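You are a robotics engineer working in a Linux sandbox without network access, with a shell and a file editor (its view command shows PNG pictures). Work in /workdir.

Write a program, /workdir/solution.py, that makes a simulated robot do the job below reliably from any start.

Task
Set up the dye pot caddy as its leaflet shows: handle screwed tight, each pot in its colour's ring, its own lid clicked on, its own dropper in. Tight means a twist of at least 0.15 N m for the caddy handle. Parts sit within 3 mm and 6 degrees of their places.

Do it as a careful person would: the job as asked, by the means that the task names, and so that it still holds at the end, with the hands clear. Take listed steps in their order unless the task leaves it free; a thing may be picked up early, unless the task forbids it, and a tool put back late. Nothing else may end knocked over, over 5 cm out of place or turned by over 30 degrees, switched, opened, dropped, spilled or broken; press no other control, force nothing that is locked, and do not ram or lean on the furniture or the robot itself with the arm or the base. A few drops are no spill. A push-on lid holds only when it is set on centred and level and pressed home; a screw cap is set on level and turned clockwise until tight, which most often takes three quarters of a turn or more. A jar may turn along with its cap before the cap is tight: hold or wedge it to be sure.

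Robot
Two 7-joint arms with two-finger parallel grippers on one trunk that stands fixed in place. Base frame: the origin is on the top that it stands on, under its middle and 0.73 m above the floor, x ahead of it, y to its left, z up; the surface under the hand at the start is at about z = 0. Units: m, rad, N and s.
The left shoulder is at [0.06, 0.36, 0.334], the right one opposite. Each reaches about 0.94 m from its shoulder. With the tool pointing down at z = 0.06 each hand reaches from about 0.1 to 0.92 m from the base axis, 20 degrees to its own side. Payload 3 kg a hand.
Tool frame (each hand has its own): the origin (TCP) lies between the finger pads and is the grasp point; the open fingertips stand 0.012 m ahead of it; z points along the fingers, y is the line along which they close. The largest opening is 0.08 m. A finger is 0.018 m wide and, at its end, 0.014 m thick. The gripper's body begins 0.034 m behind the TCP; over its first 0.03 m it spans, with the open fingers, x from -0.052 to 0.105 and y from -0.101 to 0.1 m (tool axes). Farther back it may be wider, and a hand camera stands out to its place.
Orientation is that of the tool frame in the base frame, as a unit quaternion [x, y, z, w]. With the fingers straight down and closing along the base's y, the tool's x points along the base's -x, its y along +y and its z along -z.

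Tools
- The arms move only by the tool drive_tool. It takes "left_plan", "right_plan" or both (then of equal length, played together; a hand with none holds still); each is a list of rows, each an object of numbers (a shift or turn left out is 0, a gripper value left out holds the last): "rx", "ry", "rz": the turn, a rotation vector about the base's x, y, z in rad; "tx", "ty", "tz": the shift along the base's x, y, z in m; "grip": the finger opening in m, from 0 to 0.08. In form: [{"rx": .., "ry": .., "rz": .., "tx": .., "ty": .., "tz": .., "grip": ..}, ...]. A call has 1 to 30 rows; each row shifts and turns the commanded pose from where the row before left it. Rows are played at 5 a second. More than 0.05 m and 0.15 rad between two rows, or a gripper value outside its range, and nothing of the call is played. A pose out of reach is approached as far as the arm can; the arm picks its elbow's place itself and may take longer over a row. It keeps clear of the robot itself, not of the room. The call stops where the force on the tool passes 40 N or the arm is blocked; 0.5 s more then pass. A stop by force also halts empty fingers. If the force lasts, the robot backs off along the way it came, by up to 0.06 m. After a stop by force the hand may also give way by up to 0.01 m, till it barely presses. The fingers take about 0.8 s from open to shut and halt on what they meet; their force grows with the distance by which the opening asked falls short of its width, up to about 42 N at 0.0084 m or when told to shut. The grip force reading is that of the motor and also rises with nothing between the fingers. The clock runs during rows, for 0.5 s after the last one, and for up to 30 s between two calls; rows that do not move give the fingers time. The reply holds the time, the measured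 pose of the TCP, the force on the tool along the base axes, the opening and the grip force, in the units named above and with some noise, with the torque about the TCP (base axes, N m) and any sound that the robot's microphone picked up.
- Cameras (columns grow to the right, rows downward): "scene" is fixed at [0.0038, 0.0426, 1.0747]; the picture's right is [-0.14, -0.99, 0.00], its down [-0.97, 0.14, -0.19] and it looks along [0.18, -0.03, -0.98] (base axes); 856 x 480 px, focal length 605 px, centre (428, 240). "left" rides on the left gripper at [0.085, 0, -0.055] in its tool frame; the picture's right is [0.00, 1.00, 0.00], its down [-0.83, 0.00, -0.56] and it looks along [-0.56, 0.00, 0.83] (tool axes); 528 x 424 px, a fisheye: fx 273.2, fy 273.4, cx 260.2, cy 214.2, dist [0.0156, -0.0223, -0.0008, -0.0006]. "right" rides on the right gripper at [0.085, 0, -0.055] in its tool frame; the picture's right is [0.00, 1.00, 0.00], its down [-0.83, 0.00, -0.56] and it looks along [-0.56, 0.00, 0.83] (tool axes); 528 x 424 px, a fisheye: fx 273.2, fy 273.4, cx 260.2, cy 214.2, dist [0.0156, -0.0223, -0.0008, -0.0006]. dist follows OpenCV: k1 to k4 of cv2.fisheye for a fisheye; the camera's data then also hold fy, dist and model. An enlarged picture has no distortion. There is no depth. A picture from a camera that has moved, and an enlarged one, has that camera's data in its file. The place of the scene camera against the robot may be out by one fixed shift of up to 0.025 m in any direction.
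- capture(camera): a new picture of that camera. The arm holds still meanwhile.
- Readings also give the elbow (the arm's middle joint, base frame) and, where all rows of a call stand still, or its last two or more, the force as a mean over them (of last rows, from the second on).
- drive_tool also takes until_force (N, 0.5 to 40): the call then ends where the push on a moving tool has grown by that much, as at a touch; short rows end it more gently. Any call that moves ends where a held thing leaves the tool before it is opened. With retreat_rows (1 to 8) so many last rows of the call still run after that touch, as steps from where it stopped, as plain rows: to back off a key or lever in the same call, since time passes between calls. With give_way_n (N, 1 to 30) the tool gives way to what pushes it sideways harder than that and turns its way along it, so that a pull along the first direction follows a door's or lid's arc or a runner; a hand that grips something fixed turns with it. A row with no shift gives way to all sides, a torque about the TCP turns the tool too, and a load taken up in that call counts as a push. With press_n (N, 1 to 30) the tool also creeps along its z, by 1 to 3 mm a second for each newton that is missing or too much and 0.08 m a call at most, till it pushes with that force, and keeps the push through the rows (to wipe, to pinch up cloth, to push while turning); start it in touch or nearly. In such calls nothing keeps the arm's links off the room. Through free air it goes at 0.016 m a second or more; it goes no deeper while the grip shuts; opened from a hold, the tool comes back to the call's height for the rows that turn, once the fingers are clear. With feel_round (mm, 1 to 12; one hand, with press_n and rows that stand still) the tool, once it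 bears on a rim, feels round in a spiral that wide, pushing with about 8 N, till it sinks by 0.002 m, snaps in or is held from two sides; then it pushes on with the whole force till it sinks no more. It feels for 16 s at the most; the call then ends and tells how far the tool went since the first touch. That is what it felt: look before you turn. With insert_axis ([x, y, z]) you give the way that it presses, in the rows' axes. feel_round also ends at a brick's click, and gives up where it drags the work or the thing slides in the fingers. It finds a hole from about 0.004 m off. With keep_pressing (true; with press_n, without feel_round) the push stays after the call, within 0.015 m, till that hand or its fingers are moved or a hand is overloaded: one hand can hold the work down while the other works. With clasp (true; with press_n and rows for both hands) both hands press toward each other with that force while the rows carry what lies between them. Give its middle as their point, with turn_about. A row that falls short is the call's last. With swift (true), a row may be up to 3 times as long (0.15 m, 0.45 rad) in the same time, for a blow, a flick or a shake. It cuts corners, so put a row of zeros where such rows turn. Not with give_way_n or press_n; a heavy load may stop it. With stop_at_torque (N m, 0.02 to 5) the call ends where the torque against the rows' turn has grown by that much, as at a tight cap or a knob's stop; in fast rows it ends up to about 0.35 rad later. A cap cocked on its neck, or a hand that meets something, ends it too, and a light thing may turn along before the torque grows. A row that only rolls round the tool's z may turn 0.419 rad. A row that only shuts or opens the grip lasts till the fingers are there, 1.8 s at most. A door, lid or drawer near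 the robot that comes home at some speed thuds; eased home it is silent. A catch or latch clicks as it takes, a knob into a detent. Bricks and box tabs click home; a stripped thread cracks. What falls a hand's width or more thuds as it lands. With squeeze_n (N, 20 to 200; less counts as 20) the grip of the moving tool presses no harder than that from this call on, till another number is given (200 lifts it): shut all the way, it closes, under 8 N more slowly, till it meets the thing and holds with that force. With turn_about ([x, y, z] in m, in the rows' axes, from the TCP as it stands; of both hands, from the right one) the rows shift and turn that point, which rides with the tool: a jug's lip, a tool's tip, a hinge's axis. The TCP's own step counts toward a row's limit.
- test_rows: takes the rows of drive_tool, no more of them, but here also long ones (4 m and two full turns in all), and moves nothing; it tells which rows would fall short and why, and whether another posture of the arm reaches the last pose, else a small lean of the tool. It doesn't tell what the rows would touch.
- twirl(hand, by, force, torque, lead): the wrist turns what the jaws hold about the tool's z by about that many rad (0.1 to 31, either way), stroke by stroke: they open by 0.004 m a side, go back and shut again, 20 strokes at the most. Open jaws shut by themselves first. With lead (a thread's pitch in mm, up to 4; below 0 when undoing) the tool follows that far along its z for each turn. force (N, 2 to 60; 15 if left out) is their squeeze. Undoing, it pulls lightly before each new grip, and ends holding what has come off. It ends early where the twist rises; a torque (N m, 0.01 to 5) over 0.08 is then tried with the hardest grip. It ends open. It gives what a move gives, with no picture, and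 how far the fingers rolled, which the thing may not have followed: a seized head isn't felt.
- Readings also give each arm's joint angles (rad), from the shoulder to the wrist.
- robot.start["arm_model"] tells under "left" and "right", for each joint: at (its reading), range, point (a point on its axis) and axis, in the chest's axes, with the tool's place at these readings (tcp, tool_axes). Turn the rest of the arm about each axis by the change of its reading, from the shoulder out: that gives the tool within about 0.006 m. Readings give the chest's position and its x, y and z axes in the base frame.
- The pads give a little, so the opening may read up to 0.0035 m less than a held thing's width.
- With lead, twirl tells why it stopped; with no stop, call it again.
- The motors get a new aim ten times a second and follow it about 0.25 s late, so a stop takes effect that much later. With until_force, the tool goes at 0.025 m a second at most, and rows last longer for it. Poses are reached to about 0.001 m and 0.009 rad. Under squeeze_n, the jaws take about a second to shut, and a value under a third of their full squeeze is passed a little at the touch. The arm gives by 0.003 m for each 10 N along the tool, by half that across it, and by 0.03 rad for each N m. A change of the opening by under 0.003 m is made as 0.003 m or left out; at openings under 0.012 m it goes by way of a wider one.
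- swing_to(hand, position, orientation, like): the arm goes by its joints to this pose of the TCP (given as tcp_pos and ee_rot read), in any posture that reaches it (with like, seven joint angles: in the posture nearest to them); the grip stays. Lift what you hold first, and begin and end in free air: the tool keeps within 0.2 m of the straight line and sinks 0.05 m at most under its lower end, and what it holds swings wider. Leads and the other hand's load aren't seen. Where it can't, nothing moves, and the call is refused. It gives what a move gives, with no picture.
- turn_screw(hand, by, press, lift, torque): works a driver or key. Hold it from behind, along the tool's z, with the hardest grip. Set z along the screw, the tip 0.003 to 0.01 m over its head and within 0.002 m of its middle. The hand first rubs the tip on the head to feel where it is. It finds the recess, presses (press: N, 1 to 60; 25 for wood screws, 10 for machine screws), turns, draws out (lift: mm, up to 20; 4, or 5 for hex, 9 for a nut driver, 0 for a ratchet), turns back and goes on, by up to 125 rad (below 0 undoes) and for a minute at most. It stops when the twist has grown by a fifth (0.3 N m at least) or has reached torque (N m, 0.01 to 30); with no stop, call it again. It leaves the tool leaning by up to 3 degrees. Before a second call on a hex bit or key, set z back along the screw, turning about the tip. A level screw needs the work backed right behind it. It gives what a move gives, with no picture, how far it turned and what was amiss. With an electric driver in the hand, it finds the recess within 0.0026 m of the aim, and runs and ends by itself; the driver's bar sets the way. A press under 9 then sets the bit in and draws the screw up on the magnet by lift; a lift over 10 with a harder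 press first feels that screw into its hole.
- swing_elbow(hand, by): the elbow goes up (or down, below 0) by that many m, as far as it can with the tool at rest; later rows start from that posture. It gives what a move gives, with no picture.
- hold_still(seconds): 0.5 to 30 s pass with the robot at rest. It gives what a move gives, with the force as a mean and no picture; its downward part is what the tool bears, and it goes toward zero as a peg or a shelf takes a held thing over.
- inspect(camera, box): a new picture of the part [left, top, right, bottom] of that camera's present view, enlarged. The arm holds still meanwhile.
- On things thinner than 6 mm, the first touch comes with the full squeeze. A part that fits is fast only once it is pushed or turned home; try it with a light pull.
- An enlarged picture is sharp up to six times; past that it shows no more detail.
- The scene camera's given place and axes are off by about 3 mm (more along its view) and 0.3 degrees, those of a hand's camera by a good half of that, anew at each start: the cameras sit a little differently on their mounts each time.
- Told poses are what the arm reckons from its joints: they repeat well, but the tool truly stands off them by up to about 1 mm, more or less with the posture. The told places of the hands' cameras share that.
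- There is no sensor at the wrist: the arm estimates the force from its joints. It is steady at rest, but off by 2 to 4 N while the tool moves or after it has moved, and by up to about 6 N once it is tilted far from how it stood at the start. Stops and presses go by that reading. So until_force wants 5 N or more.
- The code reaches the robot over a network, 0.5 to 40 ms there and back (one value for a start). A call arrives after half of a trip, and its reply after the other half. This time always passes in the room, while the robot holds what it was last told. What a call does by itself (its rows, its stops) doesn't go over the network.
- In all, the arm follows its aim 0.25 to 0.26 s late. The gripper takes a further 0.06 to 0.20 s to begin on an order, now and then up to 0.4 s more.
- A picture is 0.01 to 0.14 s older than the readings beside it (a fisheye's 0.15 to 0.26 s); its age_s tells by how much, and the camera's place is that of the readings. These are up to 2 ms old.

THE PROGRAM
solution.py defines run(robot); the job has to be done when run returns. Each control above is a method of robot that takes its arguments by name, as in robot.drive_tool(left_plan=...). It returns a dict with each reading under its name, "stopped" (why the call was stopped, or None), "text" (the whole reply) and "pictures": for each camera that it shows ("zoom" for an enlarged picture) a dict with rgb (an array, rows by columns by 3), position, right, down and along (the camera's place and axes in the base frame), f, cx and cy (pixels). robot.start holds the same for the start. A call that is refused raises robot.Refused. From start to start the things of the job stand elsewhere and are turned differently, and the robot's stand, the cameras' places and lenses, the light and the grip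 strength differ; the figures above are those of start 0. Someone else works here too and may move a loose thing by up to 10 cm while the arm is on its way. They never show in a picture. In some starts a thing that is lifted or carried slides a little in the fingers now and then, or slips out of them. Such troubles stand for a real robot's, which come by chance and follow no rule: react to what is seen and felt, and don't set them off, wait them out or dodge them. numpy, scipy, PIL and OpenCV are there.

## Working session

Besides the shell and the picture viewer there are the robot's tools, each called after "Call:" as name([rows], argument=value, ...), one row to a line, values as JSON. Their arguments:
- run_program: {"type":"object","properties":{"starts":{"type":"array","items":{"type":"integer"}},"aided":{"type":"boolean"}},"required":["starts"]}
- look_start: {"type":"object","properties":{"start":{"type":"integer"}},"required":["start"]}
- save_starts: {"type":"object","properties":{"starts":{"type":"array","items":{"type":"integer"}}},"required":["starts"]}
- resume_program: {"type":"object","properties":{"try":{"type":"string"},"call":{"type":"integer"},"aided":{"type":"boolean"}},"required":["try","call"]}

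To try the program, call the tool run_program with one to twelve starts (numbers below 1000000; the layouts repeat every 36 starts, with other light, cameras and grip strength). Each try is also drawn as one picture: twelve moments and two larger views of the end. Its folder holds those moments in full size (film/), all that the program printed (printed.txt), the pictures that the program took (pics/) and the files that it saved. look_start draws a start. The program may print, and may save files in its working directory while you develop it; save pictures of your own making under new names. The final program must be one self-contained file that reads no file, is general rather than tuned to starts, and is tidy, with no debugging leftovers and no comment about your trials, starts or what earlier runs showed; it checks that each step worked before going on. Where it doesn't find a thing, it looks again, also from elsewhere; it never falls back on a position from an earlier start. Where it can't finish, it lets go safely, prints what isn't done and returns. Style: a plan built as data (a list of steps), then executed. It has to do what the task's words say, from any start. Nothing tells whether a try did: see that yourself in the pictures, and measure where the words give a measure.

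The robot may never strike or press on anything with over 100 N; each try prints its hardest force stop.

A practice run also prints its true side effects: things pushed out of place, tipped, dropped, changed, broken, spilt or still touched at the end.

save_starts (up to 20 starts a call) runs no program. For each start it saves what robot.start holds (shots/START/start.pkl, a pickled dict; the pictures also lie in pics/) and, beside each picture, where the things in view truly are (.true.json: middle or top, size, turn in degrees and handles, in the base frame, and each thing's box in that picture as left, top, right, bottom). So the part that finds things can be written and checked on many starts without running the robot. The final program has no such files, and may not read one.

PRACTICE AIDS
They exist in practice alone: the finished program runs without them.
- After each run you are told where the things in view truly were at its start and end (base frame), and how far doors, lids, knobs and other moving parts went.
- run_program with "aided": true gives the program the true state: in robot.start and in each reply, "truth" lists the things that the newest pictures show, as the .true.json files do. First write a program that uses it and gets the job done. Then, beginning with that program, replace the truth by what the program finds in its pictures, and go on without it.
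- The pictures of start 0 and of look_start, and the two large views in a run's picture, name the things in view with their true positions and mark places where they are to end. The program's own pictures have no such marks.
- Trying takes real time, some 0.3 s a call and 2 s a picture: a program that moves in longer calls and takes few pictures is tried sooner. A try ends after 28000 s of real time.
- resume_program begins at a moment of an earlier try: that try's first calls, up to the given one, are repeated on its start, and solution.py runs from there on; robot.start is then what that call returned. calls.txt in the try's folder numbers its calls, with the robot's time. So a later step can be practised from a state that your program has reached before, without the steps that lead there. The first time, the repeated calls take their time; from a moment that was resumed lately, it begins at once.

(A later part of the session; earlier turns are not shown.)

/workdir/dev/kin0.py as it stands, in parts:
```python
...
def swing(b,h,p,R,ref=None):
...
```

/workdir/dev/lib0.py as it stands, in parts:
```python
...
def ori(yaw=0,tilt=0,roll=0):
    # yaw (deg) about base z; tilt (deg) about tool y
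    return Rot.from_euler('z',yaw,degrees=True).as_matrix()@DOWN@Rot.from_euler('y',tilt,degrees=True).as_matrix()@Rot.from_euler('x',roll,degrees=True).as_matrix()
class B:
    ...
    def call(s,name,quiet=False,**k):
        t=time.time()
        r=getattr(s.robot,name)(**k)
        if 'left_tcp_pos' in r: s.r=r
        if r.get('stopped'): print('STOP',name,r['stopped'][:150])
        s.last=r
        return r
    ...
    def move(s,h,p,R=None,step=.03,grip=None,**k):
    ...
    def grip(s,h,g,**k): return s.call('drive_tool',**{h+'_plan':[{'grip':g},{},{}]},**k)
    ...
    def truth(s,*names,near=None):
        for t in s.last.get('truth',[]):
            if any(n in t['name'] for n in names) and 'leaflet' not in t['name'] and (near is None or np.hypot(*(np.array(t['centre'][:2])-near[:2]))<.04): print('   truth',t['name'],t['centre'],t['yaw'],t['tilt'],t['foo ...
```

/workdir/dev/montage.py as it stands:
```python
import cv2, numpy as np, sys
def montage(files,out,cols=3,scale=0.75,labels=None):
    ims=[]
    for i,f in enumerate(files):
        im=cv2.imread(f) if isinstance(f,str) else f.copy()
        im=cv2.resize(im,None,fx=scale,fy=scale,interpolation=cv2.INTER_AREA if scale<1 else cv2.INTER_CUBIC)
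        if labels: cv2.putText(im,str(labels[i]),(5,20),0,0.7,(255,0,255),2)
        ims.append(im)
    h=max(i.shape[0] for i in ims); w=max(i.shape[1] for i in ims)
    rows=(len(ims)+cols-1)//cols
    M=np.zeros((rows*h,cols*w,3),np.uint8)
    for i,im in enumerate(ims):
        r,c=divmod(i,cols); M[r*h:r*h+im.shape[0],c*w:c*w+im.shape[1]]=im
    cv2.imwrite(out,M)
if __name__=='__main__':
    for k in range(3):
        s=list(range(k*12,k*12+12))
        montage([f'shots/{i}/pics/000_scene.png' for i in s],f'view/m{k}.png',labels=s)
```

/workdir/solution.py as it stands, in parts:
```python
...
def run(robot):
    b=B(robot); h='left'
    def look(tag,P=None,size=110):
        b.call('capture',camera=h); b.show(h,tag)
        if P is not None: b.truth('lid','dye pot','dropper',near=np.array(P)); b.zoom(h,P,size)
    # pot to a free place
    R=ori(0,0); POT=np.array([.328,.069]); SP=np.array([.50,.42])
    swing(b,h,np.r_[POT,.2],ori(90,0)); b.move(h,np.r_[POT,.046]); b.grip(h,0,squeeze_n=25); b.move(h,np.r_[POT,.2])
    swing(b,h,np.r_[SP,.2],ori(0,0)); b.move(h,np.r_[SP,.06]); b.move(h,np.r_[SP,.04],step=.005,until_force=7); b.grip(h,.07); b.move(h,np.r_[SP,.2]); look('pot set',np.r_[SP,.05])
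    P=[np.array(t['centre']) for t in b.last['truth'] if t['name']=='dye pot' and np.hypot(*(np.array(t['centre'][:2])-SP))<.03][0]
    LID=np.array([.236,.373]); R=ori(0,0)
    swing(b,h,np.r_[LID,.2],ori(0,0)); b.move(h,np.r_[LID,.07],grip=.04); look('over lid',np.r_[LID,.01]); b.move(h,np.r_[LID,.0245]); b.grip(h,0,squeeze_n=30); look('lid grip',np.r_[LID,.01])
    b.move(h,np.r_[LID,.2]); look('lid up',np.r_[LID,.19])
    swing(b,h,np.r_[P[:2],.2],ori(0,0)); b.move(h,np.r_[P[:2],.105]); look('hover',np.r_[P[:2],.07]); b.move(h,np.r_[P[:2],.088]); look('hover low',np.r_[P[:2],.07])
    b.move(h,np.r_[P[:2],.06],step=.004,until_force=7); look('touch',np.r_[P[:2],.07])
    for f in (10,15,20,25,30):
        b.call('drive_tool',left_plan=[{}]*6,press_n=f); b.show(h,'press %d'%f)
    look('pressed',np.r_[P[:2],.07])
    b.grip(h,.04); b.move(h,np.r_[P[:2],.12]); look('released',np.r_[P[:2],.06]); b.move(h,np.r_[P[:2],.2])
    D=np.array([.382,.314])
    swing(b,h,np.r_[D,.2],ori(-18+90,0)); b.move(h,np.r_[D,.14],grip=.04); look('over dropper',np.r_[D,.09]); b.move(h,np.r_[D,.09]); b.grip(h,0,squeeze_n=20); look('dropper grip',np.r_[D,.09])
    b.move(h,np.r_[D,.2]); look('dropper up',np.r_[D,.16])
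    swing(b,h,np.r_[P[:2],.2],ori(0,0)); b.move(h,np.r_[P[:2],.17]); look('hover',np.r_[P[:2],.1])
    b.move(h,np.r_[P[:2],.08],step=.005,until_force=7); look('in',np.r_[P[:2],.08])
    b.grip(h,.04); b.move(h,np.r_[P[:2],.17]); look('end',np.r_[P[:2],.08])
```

Call:
run_program(starts=[0], aided=true)

```text
start 0: the program crashed; ended at 28 s after 21 calls; force stops 0; side effects: none; picture: runs/014_start0/film.png
truly, at the start (base frame, m): pot caddy middle [0.341, -0.159, 0.019], turned 172.0 degrees; dye pot middle [0.242, -0.342, 0.029], turned 66.0 degrees; dropper middle [0.354, 0.223, 0.058], turned -108.0 degrees; dye pot middle [0.174, 0.129, 0.029], turned -117.0 degrees; dropper middle [0.382, 0.314, 0.058], turned -108.0 degrees; dye pot middle [0.158, -0.164, 0.029], turned 115.0 degrees; dropper middle [0.339, 0.177, 0.058], turned -108.0 degrees; dye pot middle [0.328, 0.069, 0.029], turned -75.0 degrees; dropper middle [0.368, 0.271, 0.058], turned -108.0 degrees; caddy handle middle [0.387, -0.393, 0.02], turned 63.0 degrees; pot lid middle [0.133, 0.24, 0.011], turned -135.0 degrees; pot lid middle [0.204, 0.041, 0.011], turned -83.0 degrees; pot lid middle [0.236, 0.373, 0.011], turned -150.0 degrees; pot lid middle [0.111, 0.024, 0.011], turned 32.0 degrees; dye pot caddy leaflet middle [0.576, -0.103, 0.133], turned -90.0 degrees; dropper block middle [0.36, 0.246, 0.02], turned -108.0 degrees
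truly, at the end (base frame, m): pot caddy middle [0.341, -0.159, 0.019], turned 172.0 degrees; dye pot middle [0.242, -0.342, 0.029], turned 66.0 degrees; dropper middle [0.354, 0.223, 0.058], turned -108.0 degrees; dropper middle [0.382, 0.314, 0.058], turned -108.0 degrees; dye pot middle [0.158, -0.164, 0.029], turned 115.0 degrees; dropper middle [0.339, 0.177, 0.058], turned -108.0 degrees; dye pot middle [0.5, 0.42, 0.029], turned -164.0 degrees; dropper middle [0.368, 0.271, 0.058], turned -108.0 degrees; caddy handle middle [0.387, -0.393, 0.02], turned 63.0 degrees; pot lid middle [0.133, 0.24, 0.011], turned -135.0 degrees; pot lid middle [0.204, 0.041, 0.011], turned -83.0 degrees; pot lid middle [0.236, 0.373, 0.011], turned -150.0 degrees; pot lid middle [0.111, 0.024, 0.011], turned 32.0 degrees; dropper block middle [0.36, 0.246, 0.02], turned -108.0 degrees; dye pot caddy leaflet middle [0.576, -0.103, 0.133], turned -90.0 degrees; white two-by-three brick middle [0.303, 0.601, 0.012], turned 88.0 degrees
swing [0.328 0.069 0.2  ] want [-0.1  -0.39  0.98  2.69  0.49  0.73  2.04] dq [-0.01 -0.01  0.01 -0.    0.    0.   -0.01] dp [0.1 0.3 0.5] real 3.1 sim 3.3
swing [0.5  0.42 0.2 ] want [ 0.   -0.09 -0.14  2.56 -0.02  0.67 -0.12] dq [-0.06  0.    0.06  0.    0.    0.    0.  ] dp [-0.5 -0.3 -0.8] real 4.7 sim 3.4
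STOP drive_tool stopped in row 5 (left hand): the force on the tool changed by as much as was asked; the commanded pose now lies on the row's line, as far along as th
pot set t 20.9 [0.4989, 0.4193, 0.1997] F [0.7, -2.0, 0.0] T [0.22, 0.33, -0.01] gap 0.0705 0.0 q [0.007, -0.096, -0.141, 2.566, -0.028, 0.672, -0.108]
   truth dye pot [0.5, 0.42, 0.029] -164.0 0 [0.0, 0.058]
no ik
over lid t 24.7 [0.318, 0.3876, 0.1105] F [0.0, -1.8, -0.2] T [0.2, 0.17, -0.02] gap 0.0405 0.1 q [-1.087, -1.033, 1.499, 3.037, 1.442, 1.04, -0.97]
   truth pot lid [0.236, 0.373, 0.011] -150.0 0 [0.0, 0.022]
lid grip t 27.8 [0.3179, 0.388, 0.1094] F [-0.2, -1.8, 0.8] T [0.21, 0.05, 0.04] gap 0.0 16.4 q [-1.098, -1.08, 1.52, 3.033, 1.466, 1.089, -0.981]
   truth pot lid [0.236, 0.373, 0.011] -150.0 0 [0.0, 0.022]
lid up t 28.5 [0.3179, 0.388, 0.1094] F [-0.2, -1.8, 0.8] T [0.21, 0.06, 0.04] gap 0.0 16.2 q [-1.098, -1.08, 1.52, 3.033, 1.466, 1.089, -0.981]
   truth pot lid [0.236, 0.373, 0.011] -150.0 0 [0.0, 0.022]
Traceback (most recent call last):
  File "solution.py", line 89, in run
    b.move(h,np.r_[LID,.2]); look('lid up',np.r_[LID,.19])
                             ~~~~^^^^^^^^^^^^^^^^^^^^^^^^^
  File "solution.py", line 81, in look
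    if P is not None: b.truth('lid','dye pot','dropper',near=np.array(P)); b.zoom(h,P,size)
                                                                           ~~~~~~^^^^^^^^^^
  File "solution.py", line 41, in zoom
    return s.call('inspect',camera=h,box=box)
           ~~~~~~^^^^^^^^^^^^^^^^^^^^^^^^^^^^
  File "solution.py", line 12, in call
    r=getattr(s.robot,name)(**k)
Refused: 565 is not a number from 0 to 424
```

```bash
cd /workdir; sed -i 's/LID=np.array(\[.236,.373\]); R=ori(0,0)/LID=np.array([.204,.041])/; s/swing(b,h,np.r_\[LID,.2\],ori(0,0))/swing(b,h,np.r_[LID,.2],ori(90,0))/' solution.py; grep -n "LID=" -A1 solution.py
```

```text
87:    LID=np.array([.204,.041])
88-    swing(b,h,np.r_[LID,.2],ori(90,0)); b.move(h,np.r_[LID,.07],grip=.04); look('over lid',np.r_[LID,.01]); b.move(h,np.r_[LID,.0245]); b.grip(h,0,squeeze_n=30); look('lid grip',np.r_[LID,.01])
```

Call:
run_program(starts=[0], aided=true)

```text
start 0: the program ran to its end; ended at 81 s after 66 calls; force stops 0; side effects: none; picture: runs/015_start0/film.png
truly, at the start (base frame, m): pot caddy middle [0.341, -0.159, 0.019], turned 172.0 degrees; dye pot middle [0.242, -0.342, 0.029], turned 66.0 degrees; dropper middle [0.354, 0.223, 0.058], turned -108.0 degrees; dye pot middle [0.174, 0.129, 0.029], turned -117.0 degrees; dropper middle [0.382, 0.314, 0.058], turned -108.0 degrees; dye pot middle [0.158, -0.164, 0.029], turned 115.0 degrees; dropper middle [0.339, 0.177, 0.058], turned -108.0 degrees; dye pot middle [0.328, 0.069, 0.029], turned -75.0 degrees; dropper middle [0.368, 0.271, 0.058], turned -108.0 degrees; caddy handle middle [0.387, -0.393, 0.02], turned 63.0 degrees; pot lid middle [0.133, 0.24, 0.011], turned -135.0 degrees; pot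 lid middle [0.204, 0.041, 0.011], turned -83.0 degrees; pot lid middle [0.236, 0.373, 0.011], turned -150.0 degrees; pot lid middle [0.111, 0.024, 0.011], turned 32.0 degrees; dye pot caddy leaflet middle [0.576, -0.103, 0.133], turned -90.0 degrees; dropper block middle [0.36, 0.246, 0.02], turned -108.0 degrees
truly, at the end (base frame, m): pot caddy middle [0.341, -0.159, 0.019], turned 172.0 degrees; dye pot middle [0.242, -0.342, 0.029], turned 66.0 degrees; dropper middle [0.354, 0.223, 0.058], turned -108.0 degrees; dye pot middle [0.174, 0.129, 0.029], turned -117.0 degrees; dropper middle [0.5, 0.42, 0.064], turned -180.0 degrees; dye pot middle [0.158, -0.164, 0.029], turned 115.0 degrees; dropper middle [0.339, 0.177, 0.058], turned -108.0 degrees; dye pot middle [0.501, 0.42, 0.029], turned -167.0 degrees; dropper middle [0.368, 0.27, 0.058], turned -108.0 degrees; caddy handle middle [0.387, -0.393, 0.02], turned 63.0 degrees; pot lid middle [0.133, 0.24, 0.011], turned -135.0 degrees; pot lid middle [0.501, 0.42, 0.06], turned -176.0 degrees; pot lid middle [0.236, 0.373, 0.011], turned -150.0 degrees; pot lid middle [0.111, 0.024, 0.011], turned 32.0 degrees; dye pot caddy leaflet middle [0.576, -0.103, 0.133], turned -90.0 degrees; dropper block middle [0.36, 0.246, 0.02], turned -108.0 degrees
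 0.42, 0.029] -167.0 0 [0.0, 0.058]
   truth pot lid [0.503, 0.42, 0.06] -176.0 0 [0.049, 0.071]
released t 57.1 [0.4974, 0.4201, 0.1069] F [0.1, -2.2, 0.8] T [0.18, 0.09, 0.17] gap 0.0398 0.1 q [-0.038, 0.145, -0.093, 2.595, 0.028, 0.401, -0.157]
   truth dye pot [0.503, 0.419, 0.029] -166.0 0 [0.0, 0.058]
   truth pot lid [0.503, 0.419, 0.06] -176.0 0 [0.049, 0.071]
swing [0.382 0.314 0.2  ] want [ 0.21 -0.47 -0.08  2.93 -0.06  0.68  1.44] dq [ 0.    0.   -0.    0.   -0.01 -0.01  0.  ] dp [ 0.4 -0.1 -0.3] real 2.2 sim 2.8
over dropper t 63.3 [0.3814, 0.3141, 0.1409] F [1.0, -1.1, 0.5] T [0.03, 0.11, 0.03] gap 0.0398 0.2 q [0.213, -0.26, -0.086, 2.964, -0.058, 0.435, 1.436]
   truth dropper [0.382, 0.314, 0.058] -108.0 2 [0.005, 0.112]
dropper grip t 67.4 [0.3821, 0.3139, 0.0897] F [-0.6, -1.2, 0.8] T [0.04, 0.03, 0.16] gap 0.0205 20.2 q [0.225, -0.035, -0.087, 2.953, -0.023, 0.225, 1.414]
   truth dropper [0.382, 0.314, 0.058] -108.0 2 [0.005, 0.112]
dropper up t 69.3 [0.3816, 0.314, 0.1996] F [-0.5, -0.9, -0.9] T [0.16, 0.16, 0.13] gap 0.0205 20.1 q [0.197, -0.468, -0.066, 2.929, -0.049, 0.681, 1.433]
   truth dropper [0.381, 0.314, 0.168] -108.0 2 [0.115, 0.222]
swing [0.501 0.42  0.2  ] want [ 0.01 -0.09 -0.14  2.56 -0.02  0.67 -0.12] dq [ 0.04 -0.   -0.04 -0.   -0.01  0.    0.01] dp [-0.1  0.   0. ] real 4.5 sim 2.8
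hover t 73.6 [0.5014, 0.4202, 0.1698] F [0.5, -0.5, 0.1] T [-0.05, 0.25, 0.14] gap 0.0205 20.3 q [0.044, -0.019, -0.178, 2.574, -0.007, 0.586, -0.126]
   truth dropper [0.501, 0.42, 0.138] -180.0 1 [0.085, 0.192]
   truth dye pot [0.503, 0.419, 0.029] -166.0 0 [0.0, 0.058]
   truth pot lid [0.503, 0.419, 0.06] -176.0 0 [0.049, 0.071]
STOP drive_tool stopped in row 17 (left hand): the force on the tool changed by as much as was asked; the commanded pose now lies on the row's line, as far along as t
in t 77.5 [0.5015, 0.42, 0.0958] F [0.2, -0.6, 1.1] T [0.03, 0.01, 0.15] gap 0.0205 20.0 q [0.033, 0.188, -0.155, 2.578, 0.073, 0.38, -0.185]
   truth dropper [0.5, 0.42, 0.064] -180.0 0 [0.011, 0.118]
   truth dye pot [0.501, 0.42, 0.029] -167.0 0 [0.0, 0.058]
   truth pot lid [0.501, 0.42, 0.06] -177.0 0 [0.049, 0.071]
end t 80.5 [0.5002, 0.42, 0.1698] F [-0.5, -0.8, -0.3] T [-0.07, -0.21, 0.06] gap 0.0405 0.0 q [0.042, -0.021, -0.178, 2.578, -0.009, 0.586, -0.126]
   truth dropper [0.5, 0.42, 0.064] -180.0 0 [0.011, 0.118]
   truth dye pot [0.501, 0.42, 0.029] -167.0 0 [0.0, 0.058]
   truth pot lid [0.501, 0.42, 0.06] -176.0 0 [0.049, 0.071]
```

```bash
cd /workdir; cut -c1-260 runs/015_start0/printed.txt | sed -n 5,48p | sed 's/ q \[.*//'; python - <<'E'
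import sys,glob
sys.path.insert(0,'dev')
from montage import montage
f=sorted(x for x in glob.glob(f'runs/015_start0/pics/*zoom*.png'))
print(len(f))
montage(f[1:],'view/t.png',cols=5,scale=.72,labels=[x.split('/')[-1] for x in f[1:]])
E
```

```text
   truth dye pot [0.501, 0.42, 0.029] -165.0 0 [0.0, 0.058]
swing [0.204 0.041 0.2  ] want [ 1.08 -0.38  0.08  2.85  0.05  0.67 -3.6 ] dq [ 0.03  0.   -0.04 -0.   -0.03  0.    0.02] dp [ 0.2  0.1 -0.3] real 3.4 sim 5.4
over lid t 28.3 [0.2042, 0.0409, 0.0702] F [0.9, -0.6, 0.5] T [-0.25, 0.14, 0.17] gap 0.0397 0.1
   truth pot lid [0.204, 0.041, 0.011] -83.0 0 [0.0, 0.022]
lid grip t 32.2 [0.204, 0.0416, 0.025] F [1.3, -1.4, 1.0] T [0.0, 0.23, 0.1] gap 0.0168 25.2
   truth pot lid [0.203, 0.041, 0.011] -84.0 0 [0.0, 0.022]
lid up t 34.6 [0.2037, 0.0407, 0.2002] F [-0.3, -2.4, 0.3] T [0.01, 0.03, 0.11] gap 0.0168 25.1
   truth pot lid [0.203, 0.04, 0.186] -84.0 0 [0.175, 0.197]
swing [0.501 0.42  0.2  ] want [ 0.01 -0.09 -0.14  2.56 -0.02  0.67 -0.12] dq [-0.05 -0.    0.05  0.    0.01 -0.   -0.01] dp [0.  0.7 0.1] real 7.0 sim 5.4
hover t 41.9 [0.5007, 0.4192, 0.1049] F [0.2, -0.8, -0.6] T [-0.25, 0.14, 0.15] gap 0.0168 25.3
   truth dye pot [0.501, 0.42, 0.029] -165.0 0 [0.0, 0.058]
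   truth pot lid [0.499, 0.419, 0.091] -174.0 0 [0.08, 0.102]
hover low t 43.2 [0.501, 0.4199, 0.0879] F [-0.3, -1.6, -0.6] T [-0.06, 0.06, 0.29] gap 0.0168 25.1
   truth dye pot [0.501, 0.42, 0.029] -165.0 0 [0.0, 0.058]
   truth pot lid [0.499, 0.419, 0.074] -174.0 0 [0.063, 0.085]
STOP drive_tool stopped in row 4 (left hand): the force on the tool changed by as much as was asked; the commanded pose now lies on the row's line, as far along as th
touch t 44.5 [0.5018, 0.4201, 0.0813] F [0.0, -0.5, -0.8] T [0.06, 0.1, 0.19] gap 0.0168 24.8
   truth dye pot [0.501, 0.419, 0.029] -165.0 0 [0.0, 0.058]
   truth pot lid [0.5, 0.42, 0.068] -174.0 2 [0.055, 0.08]
press 10 t 46.2 [0.5021, 0.4199, 0.0739] F [-1.3, -1.0, 9.9] T [-0.08, 0.24, 0.16] gap 0.0168 24.4
press 15 t 47.9 [0.5029, 0.4201, 0.0737] F [-1.9, -1.1, 14.3] T [-0.08, 0.25, 0.17] gap 0.0168 24.7
press 20 t 49.6 [0.5033, 0.4199, 0.0736] F [-1.8, -0.5, 18.8] T [-0.05, 0.26, 0.15] gap 0.0168 25.0
press 25 t 51.4 [0.5039, 0.4201, 0.0735] F [-1.8, -0.8, 23.3] T [-0.02, 0.23, 0.2] gap 0.0167 24.8
press 30 t 53.0 [0.5047, 0.4202, 0.0735] F [-3.5, -1.1, 30.5] T [-0.05, 0.32, 0.19] gap 0.0168 24.3
pressed t 53.0 [0.5047, 0.4202, 0.0735] F [-3.5, -1.1, 30.5] T [-0.05, 0.32, 0.19] gap 0.0168 24.3
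   truth dye pot [0.503, 0.42, 0.029] -167.0 0 [0.0, 0.058]
   truth pot lid [0.503, 0.42, 0.06] -176.0 0 [0.049, 0.071]
released t 57.1 [0.4974, 0.4201, 0.1069] F [0.1, -2.2, 0.8] T [0.18, 0.09, 0.17] gap 0.0398 0.1
   truth dye pot [0.503, 0.419, 0.029] -166.0 0 [0.0, 0.058]
   truth pot lid [0.503, 0.419, 0.06] -176.0 0 [0.049, 0.071]
swing [0.382 0.314 0.2  ] want [ 0.21 -0.47 -0.08  2.93 -0.06  0.68  1.44] dq [ 0.    0.   -0.    0.   -0.01 -0.01  0.  ] dp [ 0.4 -0.1 -0.3] real 2.2 sim 2.8
over dropper t 63.3 [0.3814, 0.3141, 0.1409] F [1.0, -1.1, 0.5] T [0.03, 0.11, 0.03] gap 0.0398 0.2
   truth dropper [0.382, 0.314, 0.058] -108.0 2 [0.005, 0.112]
dropper grip t 67.4 [0.3821, 0.3139, 0.0897] F [-0.6, -1.2, 0.8] T [0.04, 0.03, 0.16] gap 0.0205 20.2
   truth dropper [0.382, 0.314, 0.058] -108.0 2 [0.005, 0.112]
dropper up t 69.3 [0.3816, 0.314, 0.1996] F [-0.5, -0.9, -0.9] T [0.16, 0.16, 0.13] gap 0.0205 20.1
   truth dropper [0.381, 0.314, 0.168] -108.0 2 [0.115, 0.222]
swing [0.501 0.42  0.2  ] want [ 0.01 -0.09 -0.14  2.56 -0.02  0.67 -0.12] dq [ 0.04 -0.   -0.04 -0.   -0.01  0.    0.01] dp [-0.1  0.   0. ] real 4.5 sim 2.8
hover t 73.6 [0.5014, 0.4202, 0.1698] F [0.5, -0.5, 0.1] T [-0.05, 0.25, 0.14] gap 0.0205 20.3
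   truth dropper [0.501, 0.42, 0.138] -180.0 1 [0.085, 0.192]
   truth dye pot [0.503, 0.419, 0.029] -166.0 0 [0.0, 0.058]
   truth pot lid [0.503, 0.419, 0.06] -176.0 0 [0.049, 0.071]
STOP drive_tool stopped in row 17 (left hand): the force on the tool changed by as much as was asked; the commanded pose now lies on the row's line, as far along as t
in t 77.5 [0.5015, 0.42, 0.0958] F [0.2, -0.6, 1.1] T [0.03, 0.01, 0.15] gap 0.0205 20.0
15
```

View /workdir/view/t.png

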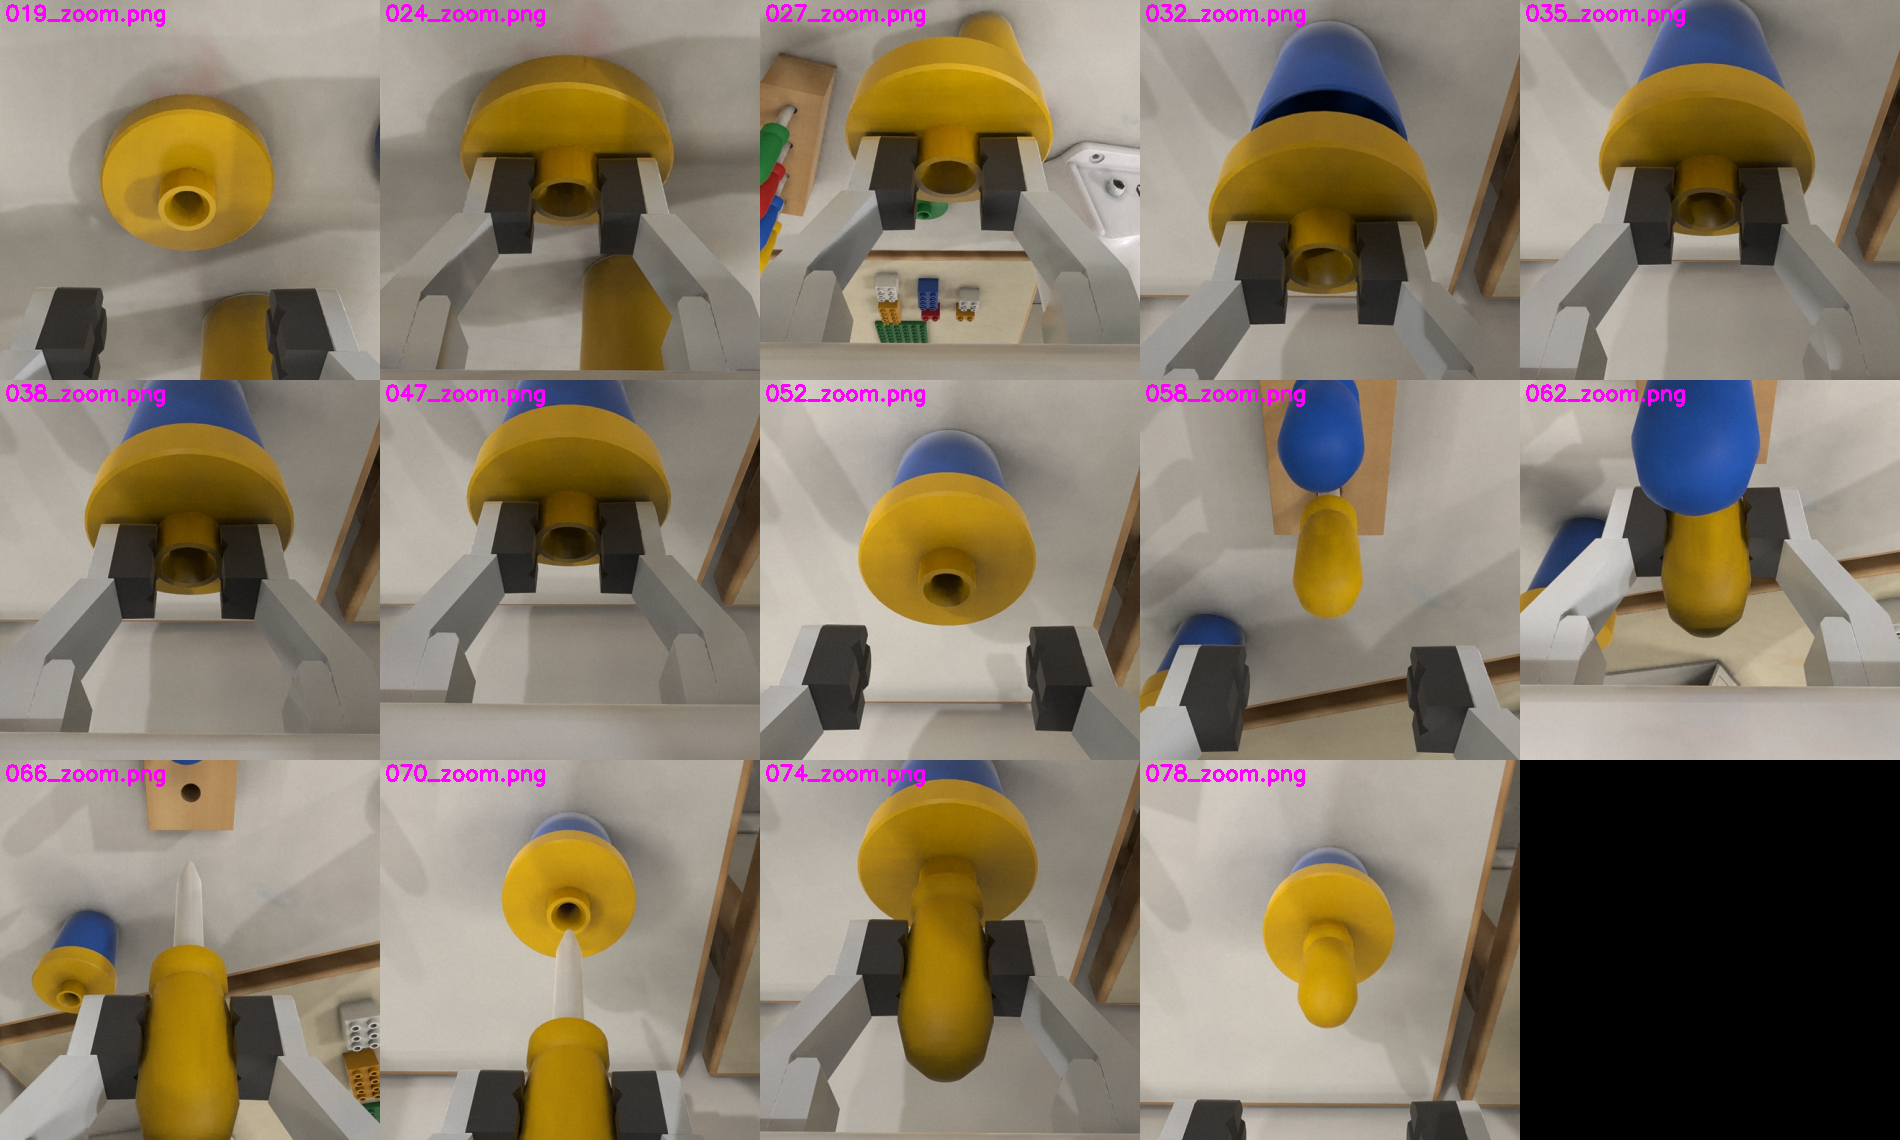

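```bash
cd /workdir; sed -n 26,40p runs/015_start0/calls.txt | tr '\n' ';'; cat dev/lib0.py dev/kin0.py > solution.py; cat >> solution.py <<'E'
def run(robot):
    b=B(robot); h='left'
    def full(tag):
        r=b.last; print(tag,r['left_tcp_pos'],r['left_force'],{k:v for k,v in r.items() if not k.startswith(('left','right','chest','truth','pictures','text','time'))})
    P=np.array([.501,.42]); full('start')
    b.move(h,np.r_[P,.06],step=.004,until_force=7); full('touch')
    for f in (4,6,8,10,15,20):
        b.call('drive_tool',left_plan=[{}]*6,press_n=f); full('press %d'%f)
    print(b.last['text'])
    b.call('drive_tool',left_plan=[{'tz':.005}]*6+[{}]*3); full('up'); b.call('capture',camera=h); b.truth('lid','pot',near=P)
E
```

```text
26 41.9 s inspect;27 43.2 s drive_tool;28 43.2 s capture;29 43.2 s inspect;30 44.5 s drive_tool;31 44.5 s capture;32 44.5 s inspect;33 46.2 s drive_tool;34 47.9 s drive_tool;35 49.6 s drive_tool;36 51.4 s drive_tool;37 53.0 s drive_tool;38 53.0 s capture;39 53.1 s inspect;40 55.6 s drive_tool;
```

Call:
resume_program(try="runs/015_start0", call=27, aided=true)

```text
start 0: the program crashed; ended at 43 s after 0 calls; force stops 0; side effects: pots yellow lid is still touched; picture: runs/016_start0/film.png
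truly, at the start (base frame, m): pot caddy middle [0.341, -0.159, 0.019], turned 172.0 degrees; dye pot middle [0.242, -0.342, 0.029], turned 66.0 degrees; dropper middle [0.354, 0.223, 0.058], turned -108.0 degrees; dye pot middle [0.174, 0.129, 0.029], turned -117.0 degrees; dropper middle [0.382, 0.314, 0.058], turned -108.0 degrees; dye pot middle [0.158, -0.164, 0.029], turned 115.0 degrees; dropper middle [0.339, 0.177, 0.058], turned -108.0 degrees; dye pot middle [0.328, 0.069, 0.029], turned -75.0 degrees; dropper middle [0.368, 0.271, 0.058], turned -108.0 degrees; caddy handle middle [0.387, -0.393, 0.02], turned 63.0 degrees; pot lid middle [0.133, 0.24, 0.011], turned -135.0 degrees; pot lid middle [0.204, 0.041, 0.011], turned -83.0 degrees; pot lid middle [0.236, 0.373, 0.011], turned -150.0 degrees; pot lid middle [0.111, 0.024, 0.011], turned 32.0 degrees; dye pot caddy leaflet middle [0.576, -0.103, 0.133], turned -90.0 degrees; dropper block middle [0.36, 0.246, 0.02], turned -108.0 degrees
truly, at the end (base frame, m): pot caddy middle [0.341, -0.159, 0.019], turned 172.0 degrees; dye pot middle [0.242, -0.342, 0.029], turned 66.0 degrees; dropper middle [0.354, 0.223, 0.058], turned -108.0 degrees; dye pot middle [0.174, 0.129, 0.029], turned -117.0 degrees; dropper middle [0.382, 0.314, 0.058], turned -108.0 degrees; dye pot middle [0.158, -0.164, 0.029], turned 115.0 degrees; dropper middle [0.339, 0.177, 0.058], turned -108.0 degrees; dye pot middle [0.501, 0.42, 0.029], turned -165.0 degrees; dropper middle [0.368, 0.271, 0.058], turned -108.0 degrees; caddy handle middle [0.387, -0.393, 0.02], turned 63.0 degrees; pot lid middle [0.133, 0.24, 0.011], turned -135.0 degrees; pot lid middle [0.499, 0.419, 0.074], turned -174.0 degrees; pot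 lid middle [0.236, 0.373, 0.011], turned -150.0 degrees; pot lid middle [0.111, 0.024, 0.011], turned 32.0 degrees; dye pot caddy leaflet middle [0.576, -0.103, 0.133], turned -90.0 degrees; dropper block middle [0.36, 0.246, 0.02], turned -108.0 degrees
Traceback (most recent call last):
  File "solution.py", line 81, in run
    P=np.array([.501,.42]); full('start')
                            ~~~~^^^^^^^^^
  File "solution.py", line 80, in full
    r=b.last; print(tag,r['left_tcp_pos'],r['left_force'],{k:v for k,v in r.items() if not k.startswith(('left','right','chest','truth','pictures','text','time'))})
      ^^^^^^
AttributeError: 'B' object has no attribute 'last'
```

```bash
cd /workdir; sed -i "s/; full('start')//" solution.py
```

```text
(no output)
```

Call:
resume_program(try="runs/015_start0", call=27, aided=true)

```text
start 0: the program ran to its end; ended at 57 s after 9 calls; force stops 0; side effects: pots yellow lid is still touched; picture: runs/017_start0/film.png
truly, at the start (base frame, m): pot caddy middle [0.341, -0.159, 0.019], turned 172.0 degrees; dye pot middle [0.242, -0.342, 0.029], turned 66.0 degrees; dropper middle [0.354, 0.223, 0.058], turned -108.0 degrees; dye pot middle [0.174, 0.129, 0.029], turned -117.0 degrees; dropper middle [0.382, 0.314, 0.058], turned -108.0 degrees; dye pot middle [0.158, -0.164, 0.029], turned 115.0 degrees; dropper middle [0.339, 0.177, 0.058], turned -108.0 degrees; dye pot middle [0.328, 0.069, 0.029], turned -75.0 degrees; dropper middle [0.368, 0.271, 0.058], turned -108.0 degrees; caddy handle middle [0.387, -0.393, 0.02], turned 63.0 degrees; pot lid middle [0.133, 0.24, 0.011], turned -135.0 degrees; pot lid middle [0.204, 0.041, 0.011], turned -83.0 degrees; pot lid middle [0.236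, 0.373, 0.011], turned -150.0 degrees; pot lid middle [0.111, 0.024, 0.011], turned 32.0 degrees; dye pot caddy leaflet middle [0.576, -0.103, 0.133], turned -90.0 degrees; dropper block middle [0.36, 0.246, 0.02], turned -108.0 degrees
truly, at the end (base frame, m): pot caddy middle [0.341, -0.159, 0.019], turned 172.0 degrees; dye pot middle [0.242, -0.342, 0.029], turned 66.0 degrees; dropper middle [0.354, 0.223, 0.058], turned -108.0 degrees; dye pot middle [0.174, 0.129, 0.029], turned -117.0 degrees; dropper middle [0.382, 0.314, 0.058], turned -108.0 degrees; dye pot middle [0.158, -0.164, 0.029], turned 115.0 degrees; dropper middle [0.339, 0.177, 0.058], turned -108.0 degrees; dye pot middle [0.5, 0.42, 0.029], turned -167.0 degrees; dropper middle [0.368, 0.271, 0.058], turned -108.0 degrees; caddy handle middle [0.387, -0.393, 0.02], turned 63.0 degrees; pot lid middle [0.133, 0.24, 0.011], turned -135.0 degrees; pot lid middle [0.499, 0.42, 0.081], turned -176.0 degrees; pot lid middle [0.236, 0.373, 0.011], turned -150.0 degrees; pot lid middle [0.111, 0.024, 0.011], turned 32.0 degrees; dye pot caddy leaflet middle [0.576, -0.103, 0.133], turned -90.0 degrees; dropper block middle [0.36, 0.246, 0.02], turned -108.0 degrees
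STOP drive_tool stopped in row 4 (left hand): the force on the tool changed by as much as was asked; the commanded pose now lies on the row's line, as far along as th
touch [0.5019, 0.4207, 0.0818] [-0.3, -0.7, -1.0] {'stopped': "stopped in row 4 (left hand): the force on the tool changed by as much as was asked; the commanded pose now lies on the row's line, as far along as the tool got", 'stopped in row 4 (left hand)': "the force on the tool changed by as much as was asked; the commanded pose now lies on the row's line, as far along as the tool got"}
press 4 [0.5016, 0.4196, 0.0741] [-1.0, -1.1, 3.9] {'stopped': None}
press 6 [0.502, 0.4198, 0.074] [-0.7, -0.8, 4.6] {'stopped': None}
press 8 [0.5023, 0.4203, 0.074] [-1.7, -0.9, 9.2] {'stopped': None}
press 10 [0.5027, 0.4204, 0.074] [-1.8, -1.0, 9.4] {'stopped': None}
press 15 [0.5032, 0.4203, 0.0739] [-1.4, -1.0, 13.8] {'stopped': None}
press 20 [0.5037, 0.4201, 0.0736] [-3.2, 0.4, 21.2] {'stopped': None}
time: 54.8
left_tcp_pos: [0.5037, 0.4201, 0.0736]
left_ee_rot: [0.0, 1.0, 0.003, 0.002]
left_force: [-3.2, 0.4, 21.2]
left_mean force: [-2.98, -0.03, 19.68]
left_wrist_torque: [0.04, 0.21, 0.09]
left_finger_gap: 0.0167
left_grasp_force: 23.8
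left_joint angles: [-0.045, 0.258, -0.077, 2.567, 0.052, 0.312, -0.171]
left_elbow: [0.2199, 0.374, 0.6189]
right_tcp_pos: [0.4908, -0.2057, 0.2707]
right_ee_rot: [0.0, 1.0, 0.0, 0.0]
right_force: [0.9, 0.7, 0.0]
right_mean force: [0.89, 0.69, -0.01]
right_wrist_torque: [-0.04, 0.09, 0.06]
right_finger_gap: 0.08
right_grasp_force: 0.0
right_joint angles: [-0.197, -0.218, 0.534, 2.452, 0.143, 0.885, 0.236]
right_elbow: [0.0691, -0.3191, 0.658]
left joints allow a turn about the tool's z of: [4.363, -2.967]
chest position: [-0.0001, -0.0002, 0.334]
chest axes: [[1.0, 0.0, 0.0004], [0.0, 1.0, 0.0003], [-0.0004, -0.0003, 1.0]]
up [0.5011, 0.4202, 0.0945] [0.0, -1.2, 0.1] {'stopped': None}
   truth dye pot [0.5, 0.42, 0.029] -167.0 0 [0.0, 0.058]
   truth pot lid [0.499, 0.42, 0.081] -176.0 0 [0.07, 0.092]
```

```bash
cd /workdir; sed -n 15,25p runs/015_start0/calls.txt | tr '\n' ';'; cat dev/lib0.py dev/kin0.py > solution.py; cat >> solution.py <<'E'
def run(robot):
    b=B(robot); h='left'
    def full(tag):
        r=b.last; print(tag,r['left_tcp_pos'],r['left_force'],{k:v for k,v in r.items() if not k.startswith(('left','right','chest','truth','pictures','text','time','stopped'))})
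    P=np.array([.174,.129])
    swing(b,h,np.r_[P,.16],ori(90,0),np.array(robot.start['left_joint angles'])); b.move(h,np.r_[P,.09]); b.call('capture',camera=h); b.truth('lid','pot',near=P)
    b.move(h,np.r_[P,.06],step=.004,until_force=7); full('touch'); b.call('capture',camera=h); b.truth('lid','pot',near=P)
    for f in (4,8,12,16,20,25,30):
        b.call('drive_tool',left_plan=[{}]*6,press_n=f); full('press %d'%f)
    b.call('capture',camera=h); b.truth('lid','pot',near=P)
    b.call('drive_tool',left_plan=[{'tz':.005}]*6+[{}]*3); full('up'); b.call('capture',camera=h); b.truth('lid','pot',near=P)
E
```

```text
15 28.3 s inspect;16 29.8 s drive_tool;17 32.2 s drive_tool;18 32.2 s capture;19 32.2 s inspect;20 34.6 s drive_tool;21 34.6 s capture;22 34.6 s inspect;23 40.0 s swing_to;24 41.9 s drive_tool;25 41.9 s capture;
```

Call:
resume_program(try="runs/015_start0", call=21, aided=true)

```text
start 0: the program ran to its end; ended at 47 s after 14 calls; force stops 0; side effects: pots yellow lid is still touched; picture: runs/018_start0/film.png
truly, at the start (base frame, m): pot caddy middle [0.341, -0.159, 0.019], turned 172.0 degrees; dye pot middle [0.242, -0.342, 0.029], turned 66.0 degrees; dropper middle [0.354, 0.223, 0.058], turned -108.0 degrees; dye pot middle [0.174, 0.129, 0.029], turned -117.0 degrees; dropper middle [0.382, 0.314, 0.058], turned -108.0 degrees; dye pot middle [0.158, -0.164, 0.029], turned 115.0 degrees; dropper middle [0.339, 0.177, 0.058], turned -108.0 degrees; dye pot middle [0.328, 0.069, 0.029], turned -75.0 degrees; dropper middle [0.368, 0.271, 0.058], turned -108.0 degrees; caddy handle middle [0.387, -0.393, 0.02], turned 63.0 degrees; pot lid middle [0.133, 0.24, 0.011], turned -135.0 degrees; pot lid middle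 [0.204, 0.041, 0.011], turned -83.0 degrees; pot lid middle [0.236, 0.373, 0.011], turned -150.0 degrees; pot lid middle [0.111, 0.024, 0.011], turned 32.0 degrees; dye pot caddy leaflet middle [0.576, -0.103, 0.133], turned -90.0 degrees; dropper block middle [0.36, 0.246, 0.02], turned -108.0 degrees
truly, at the end (base frame, m): pot caddy middle [0.341, -0.159, 0.019], turned 172.0 degrees; dye pot middle [0.242, -0.342, 0.029], turned 66.0 degrees; dropper middle [0.354, 0.223, 0.058], turned -108.0 degrees; dye pot middle [0.174, 0.129, 0.029], turned -117.0 degrees; dropper middle [0.382, 0.314, 0.058], turned -108.0 degrees; dye pot middle [0.158, -0.164, 0.029], turned 115.0 degrees; dropper middle [0.339, 0.177, 0.058], turned -108.0 degrees; dye pot middle [0.501, 0.42, 0.029], turned -165.0 degrees; dropper middle [0.368, 0.271, 0.058], turned -108.0 degrees; caddy handle middle [0.387, -0.393, 0.02], turned 63.0 degrees; pot lid middle [0.133, 0.24, 0.011], turned -135.0 degrees; pot lid middle [0.18, 0.107, 0.111], turned -84.0 degrees; pot lid middle [0.236, 0.373, 0.011], turned -150.0 degrees; pot lid middle [0.111, 0.024, 0.011], turned 32.0 degrees; dye pot caddy leaflet middle [0.576, -0.103, 0.133], turned -90.0 degrees; dropper block middle [0.36, 0.246, 0.02], turned -108.0 degrees
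no ik
   truth dye pot [0.174, 0.129, 0.029] -117.0 0 [0.0, 0.058]
   truth pot lid [0.18, 0.107, 0.101] -84.0 0 [0.09, 0.113]
touch [0.1807, 0.108, 0.1153] [0.1, -1.2, 0.6] {}
   truth dye pot [0.174, 0.129, 0.029] -117.0 0 [0.0, 0.058]
   truth pot lid [0.18, 0.107, 0.102] -84.0 0 [0.091, 0.113]
press 4 [0.1809, 0.1081, 0.1103] [-0.3, -1.6, 0.3] {}
STOP drive_tool stopped in row 6 (left hand): the arm was blocked (arm near the robot's body); the commanded pose is now the measured one
press 8 [0.1808, 0.1081, 0.0994] [-0.3, -1.9, 0.1] {'stops so far': 1}
STOP drive_tool stopped in row 3 (left hand): the arm was blocked (arm near the robot's body); the commanded pose is now the measured one
press 12 [0.1804, 0.108, 0.095] [0.0, -1.4, 0.3] {'stops so far': 2}
STOP drive_tool stopped in row 2 (left hand): the arm was blocked (arm near the robot's body); the commanded pose is now the measured one
press 16 [0.1804, 0.108, 0.0949] [-0.2, -1.7, -0.2] {'stops so far': 3}
STOP drive_tool stopped in row 1 (left hand): the arm was blocked (arm near the robot's body); the commanded pose is now the measured one
press 20 [0.1805, 0.108, 0.0949] [-0.2, -1.7, -0.2] {'stops so far': 4}
STOP drive_tool stopped in row 1 (left hand): the arm was blocked (arm near the robot's body); the commanded pose is now the measured one
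press 25 [0.1805, 0.108, 0.0949] [-0.1, -1.7, -0.2] {'stops so far': 5}
STOP drive_tool stopped in row 1 (left hand): the arm was blocked (arm near the robot's body); the commanded pose is now the measured one
press 30 [0.1805, 0.108, 0.0949] [-0.1, -1.7, -0.3] {'stops so far': 6}
   truth dye pot [0.174, 0.129, 0.029] -117.0 0 [0.0, 0.058]
   truth pot lid [0.18, 0.107, 0.081] -84.0 0 [0.07, 0.092]
up [0.1804, 0.1085, 0.1251] [-0.1, -1.4, -0.8] {'stops so far': 6}
   truth dye pot [0.174, 0.129, 0.029] -117.0 0 [0.0, 0.058]
   truth pot lid [0.18, 0.107, 0.111] -84.0 0 [0.1, 0.122]
```

```bash
cd /workdir; cat dev/lib0.py dev/kin0.py > solution.py; cat >> solution.py <<'E'
def run(robot):
    b=B(robot); h='right'
    def full(tag):
        r=b.last; print(tag,r[h+'_tcp_pos'],r[h+'_force'],{k:v for k,v in r.items() if not k.startswith(('left','right','chest','truth','pictures','text','time','stopped'))})
    LID=np.array([.204,.041]); P=np.array([.174,.129])
    swing(b,h,np.r_[LID,.2],ori(60,0)); b.move(h,np.r_[LID,.0245],grip=.04); b.grip(h,0,squeeze_n=30); b.move(h,np.r_[LID,.11])
    b.move(h,np.r_[P,.11]); b.move(h,np.r_[P,.09]); b.call('capture',camera=h); b.truth('lid','pot',near=P)
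    b.move(h,np.r_[P,.06],step=.004,until_force=7); full('touch'); b.call('capture',camera=h); b.truth('lid','pot',near=P)
    for f in (4,8,12,16,20,25,30):
        b.call('drive_tool',right_plan=[{}]*6,press_n=f); full('press %d'%f)
    b.call('capture',camera=h); b.truth('lid','pot',near=P)
    b.call('drive_tool',right_plan=[{'tz':.005}]*6+[{}]*3); full('up'); b.call('capture',camera=h); b.truth('lid','pot',near=P)
E
```

```text
(no output)
```

Call:
run_program(starts=[0], aided=true)

```text
start 0: the program ran to its end; ended at 27 s after 19 calls; force stops 0; side effects: pots yellow lid is still touched; picture: runs/019_start0/film.png
truly, at the start (base frame, m): pot caddy middle [0.341, -0.159, 0.019], turned 172.0 degrees; dye pot middle [0.242, -0.342, 0.029], turned 66.0 degrees; dropper middle [0.354, 0.223, 0.058], turned -108.0 degrees; dye pot middle [0.174, 0.129, 0.029], turned -117.0 degrees; dropper middle [0.382, 0.314, 0.058], turned -108.0 degrees; dye pot middle [0.158, -0.164, 0.029], turned 115.0 degrees; dropper middle [0.339, 0.177, 0.058], turned -108.0 degrees; dye pot middle [0.328, 0.069, 0.029], turned -75.0 degrees; dropper middle [0.368, 0.271, 0.058], turned -108.0 degrees; caddy handle middle [0.387, -0.393, 0.02], turned 63.0 degrees; pot lid middle [0.133, 0.24, 0.011], turned -135.0 degrees; pot lid middle [0.204, 0.041, 0.011], turned -83.0 degrees; pot lid middle [0.236, 0.373, 0.011], turned -150.0 degrees; pot lid middle [0.111, 0.024, 0.011], turned 32.0 degrees; dye pot caddy leaflet middle [0.576, -0.103, 0.133], turned -90.0 degrees; dropper block middle [0.36, 0.246, 0.02], turned -108.0 degrees
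truly, at the end (base frame, m): pot caddy middle [0.341, -0.159, 0.019], turned 172.0 degrees; dye pot middle [0.242, -0.342, 0.029], turned 66.0 degrees; dropper middle [0.354, 0.223, 0.058], turned -108.0 degrees; dye pot middle [0.173, 0.128, 0.046], turned -118.0 degrees; dropper middle [0.382, 0.314, 0.058], turned -108.0 degrees; dye pot middle [0.158, -0.164, 0.029], turned 115.0 degrees; dropper middle [0.339, 0.177, 0.058], turned -108.0 degrees; dye pot middle [0.328, 0.069, 0.029], turned -75.0 degrees; dropper middle [0.368, 0.271, 0.058], turned -108.0 degrees; pot lid middle [0.133, 0.24, 0.011], turned -135.0 degrees; pot lid middle [0.173, 0.128, 0.077], turned -84.0 degrees; pot lid middle [0.236, 0.373, 0.011], turned -150.0 degrees; pot lid middle [0.111, 0.024, 0.011], turned 32.0 degrees; dropper block middle [0.36, 0.246, 0.02], turned -108.0 degrees; dye pot caddy leaflet middle [0.576, -0.103, 0.133], turned -90.0 degrees
swing [0.204 0.041 0.2  ] want [ 0.71 -0.17  0.53  2.62  0.14  0.67  0.08] dq [-0.   -0.    0.    0.    0.   -0.01 -0.  ] dp [-0.6 -0.3 -0.6] real 2.4 sim 2.2
   truth dye pot [0.174, 0.129, 0.029] -117.0 0 [0.0, 0.058]
   truth pot lid [0.173, 0.127, 0.077] -83.0 0 [0.066, 0.088]
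STOP drive_tool stopped in row 6 (right hand): the force on the tool changed by as much as was asked; the commanded pose now lies on the row's line, as far along as t
touch [0.1739, 0.13, 0.0751] [0.3, 1.7, 2.1] {}
   truth dye pot [0.173, 0.129, 0.029] -117.0 0 [0.0, 0.058]
   truth pot lid [0.173, 0.129, 0.061] -83.0 0 [0.05, 0.072]
press 4 [0.1739, 0.1297, 0.075] [-0.3, 1.9, 3.3] {}
press 8 [0.1741, 0.13, 0.0748] [-0.4, 2.5, 7.6] {}
press 12 [0.1746, 0.1301, 0.0736] [1.3, 2.0, 12.6] {'heard': 'snap'}
press 16 [0.1747, 0.1304, 0.0736] [0.5, 3.3, 13.7] {}
press 20 [0.1743, 0.1313, 0.0734] [1.7, 1.5, 19.4] {}
press 25 [0.1746, 0.1317, 0.0736] [0.2, -0.1, 24.2] {}
press 30 [0.1749, 0.1324, 0.0734] [0.0, 0.0, 29.7] {}
   truth dye pot [0.174, 0.131, 0.029] -117.0 0 [0.0, 0.058]
   truth pot lid [0.174, 0.131, 0.06] -84.0 0 [0.049, 0.071]
up [0.174, 0.1287, 0.0908] [1.2, 2.9, 0.7] {}
   truth dye pot [0.173, 0.128, 0.046] -118.0 0 [0.017, 0.075]
   truth pot lid [0.173, 0.128, 0.077] -84.0 0 [0.066, 0.088]
```

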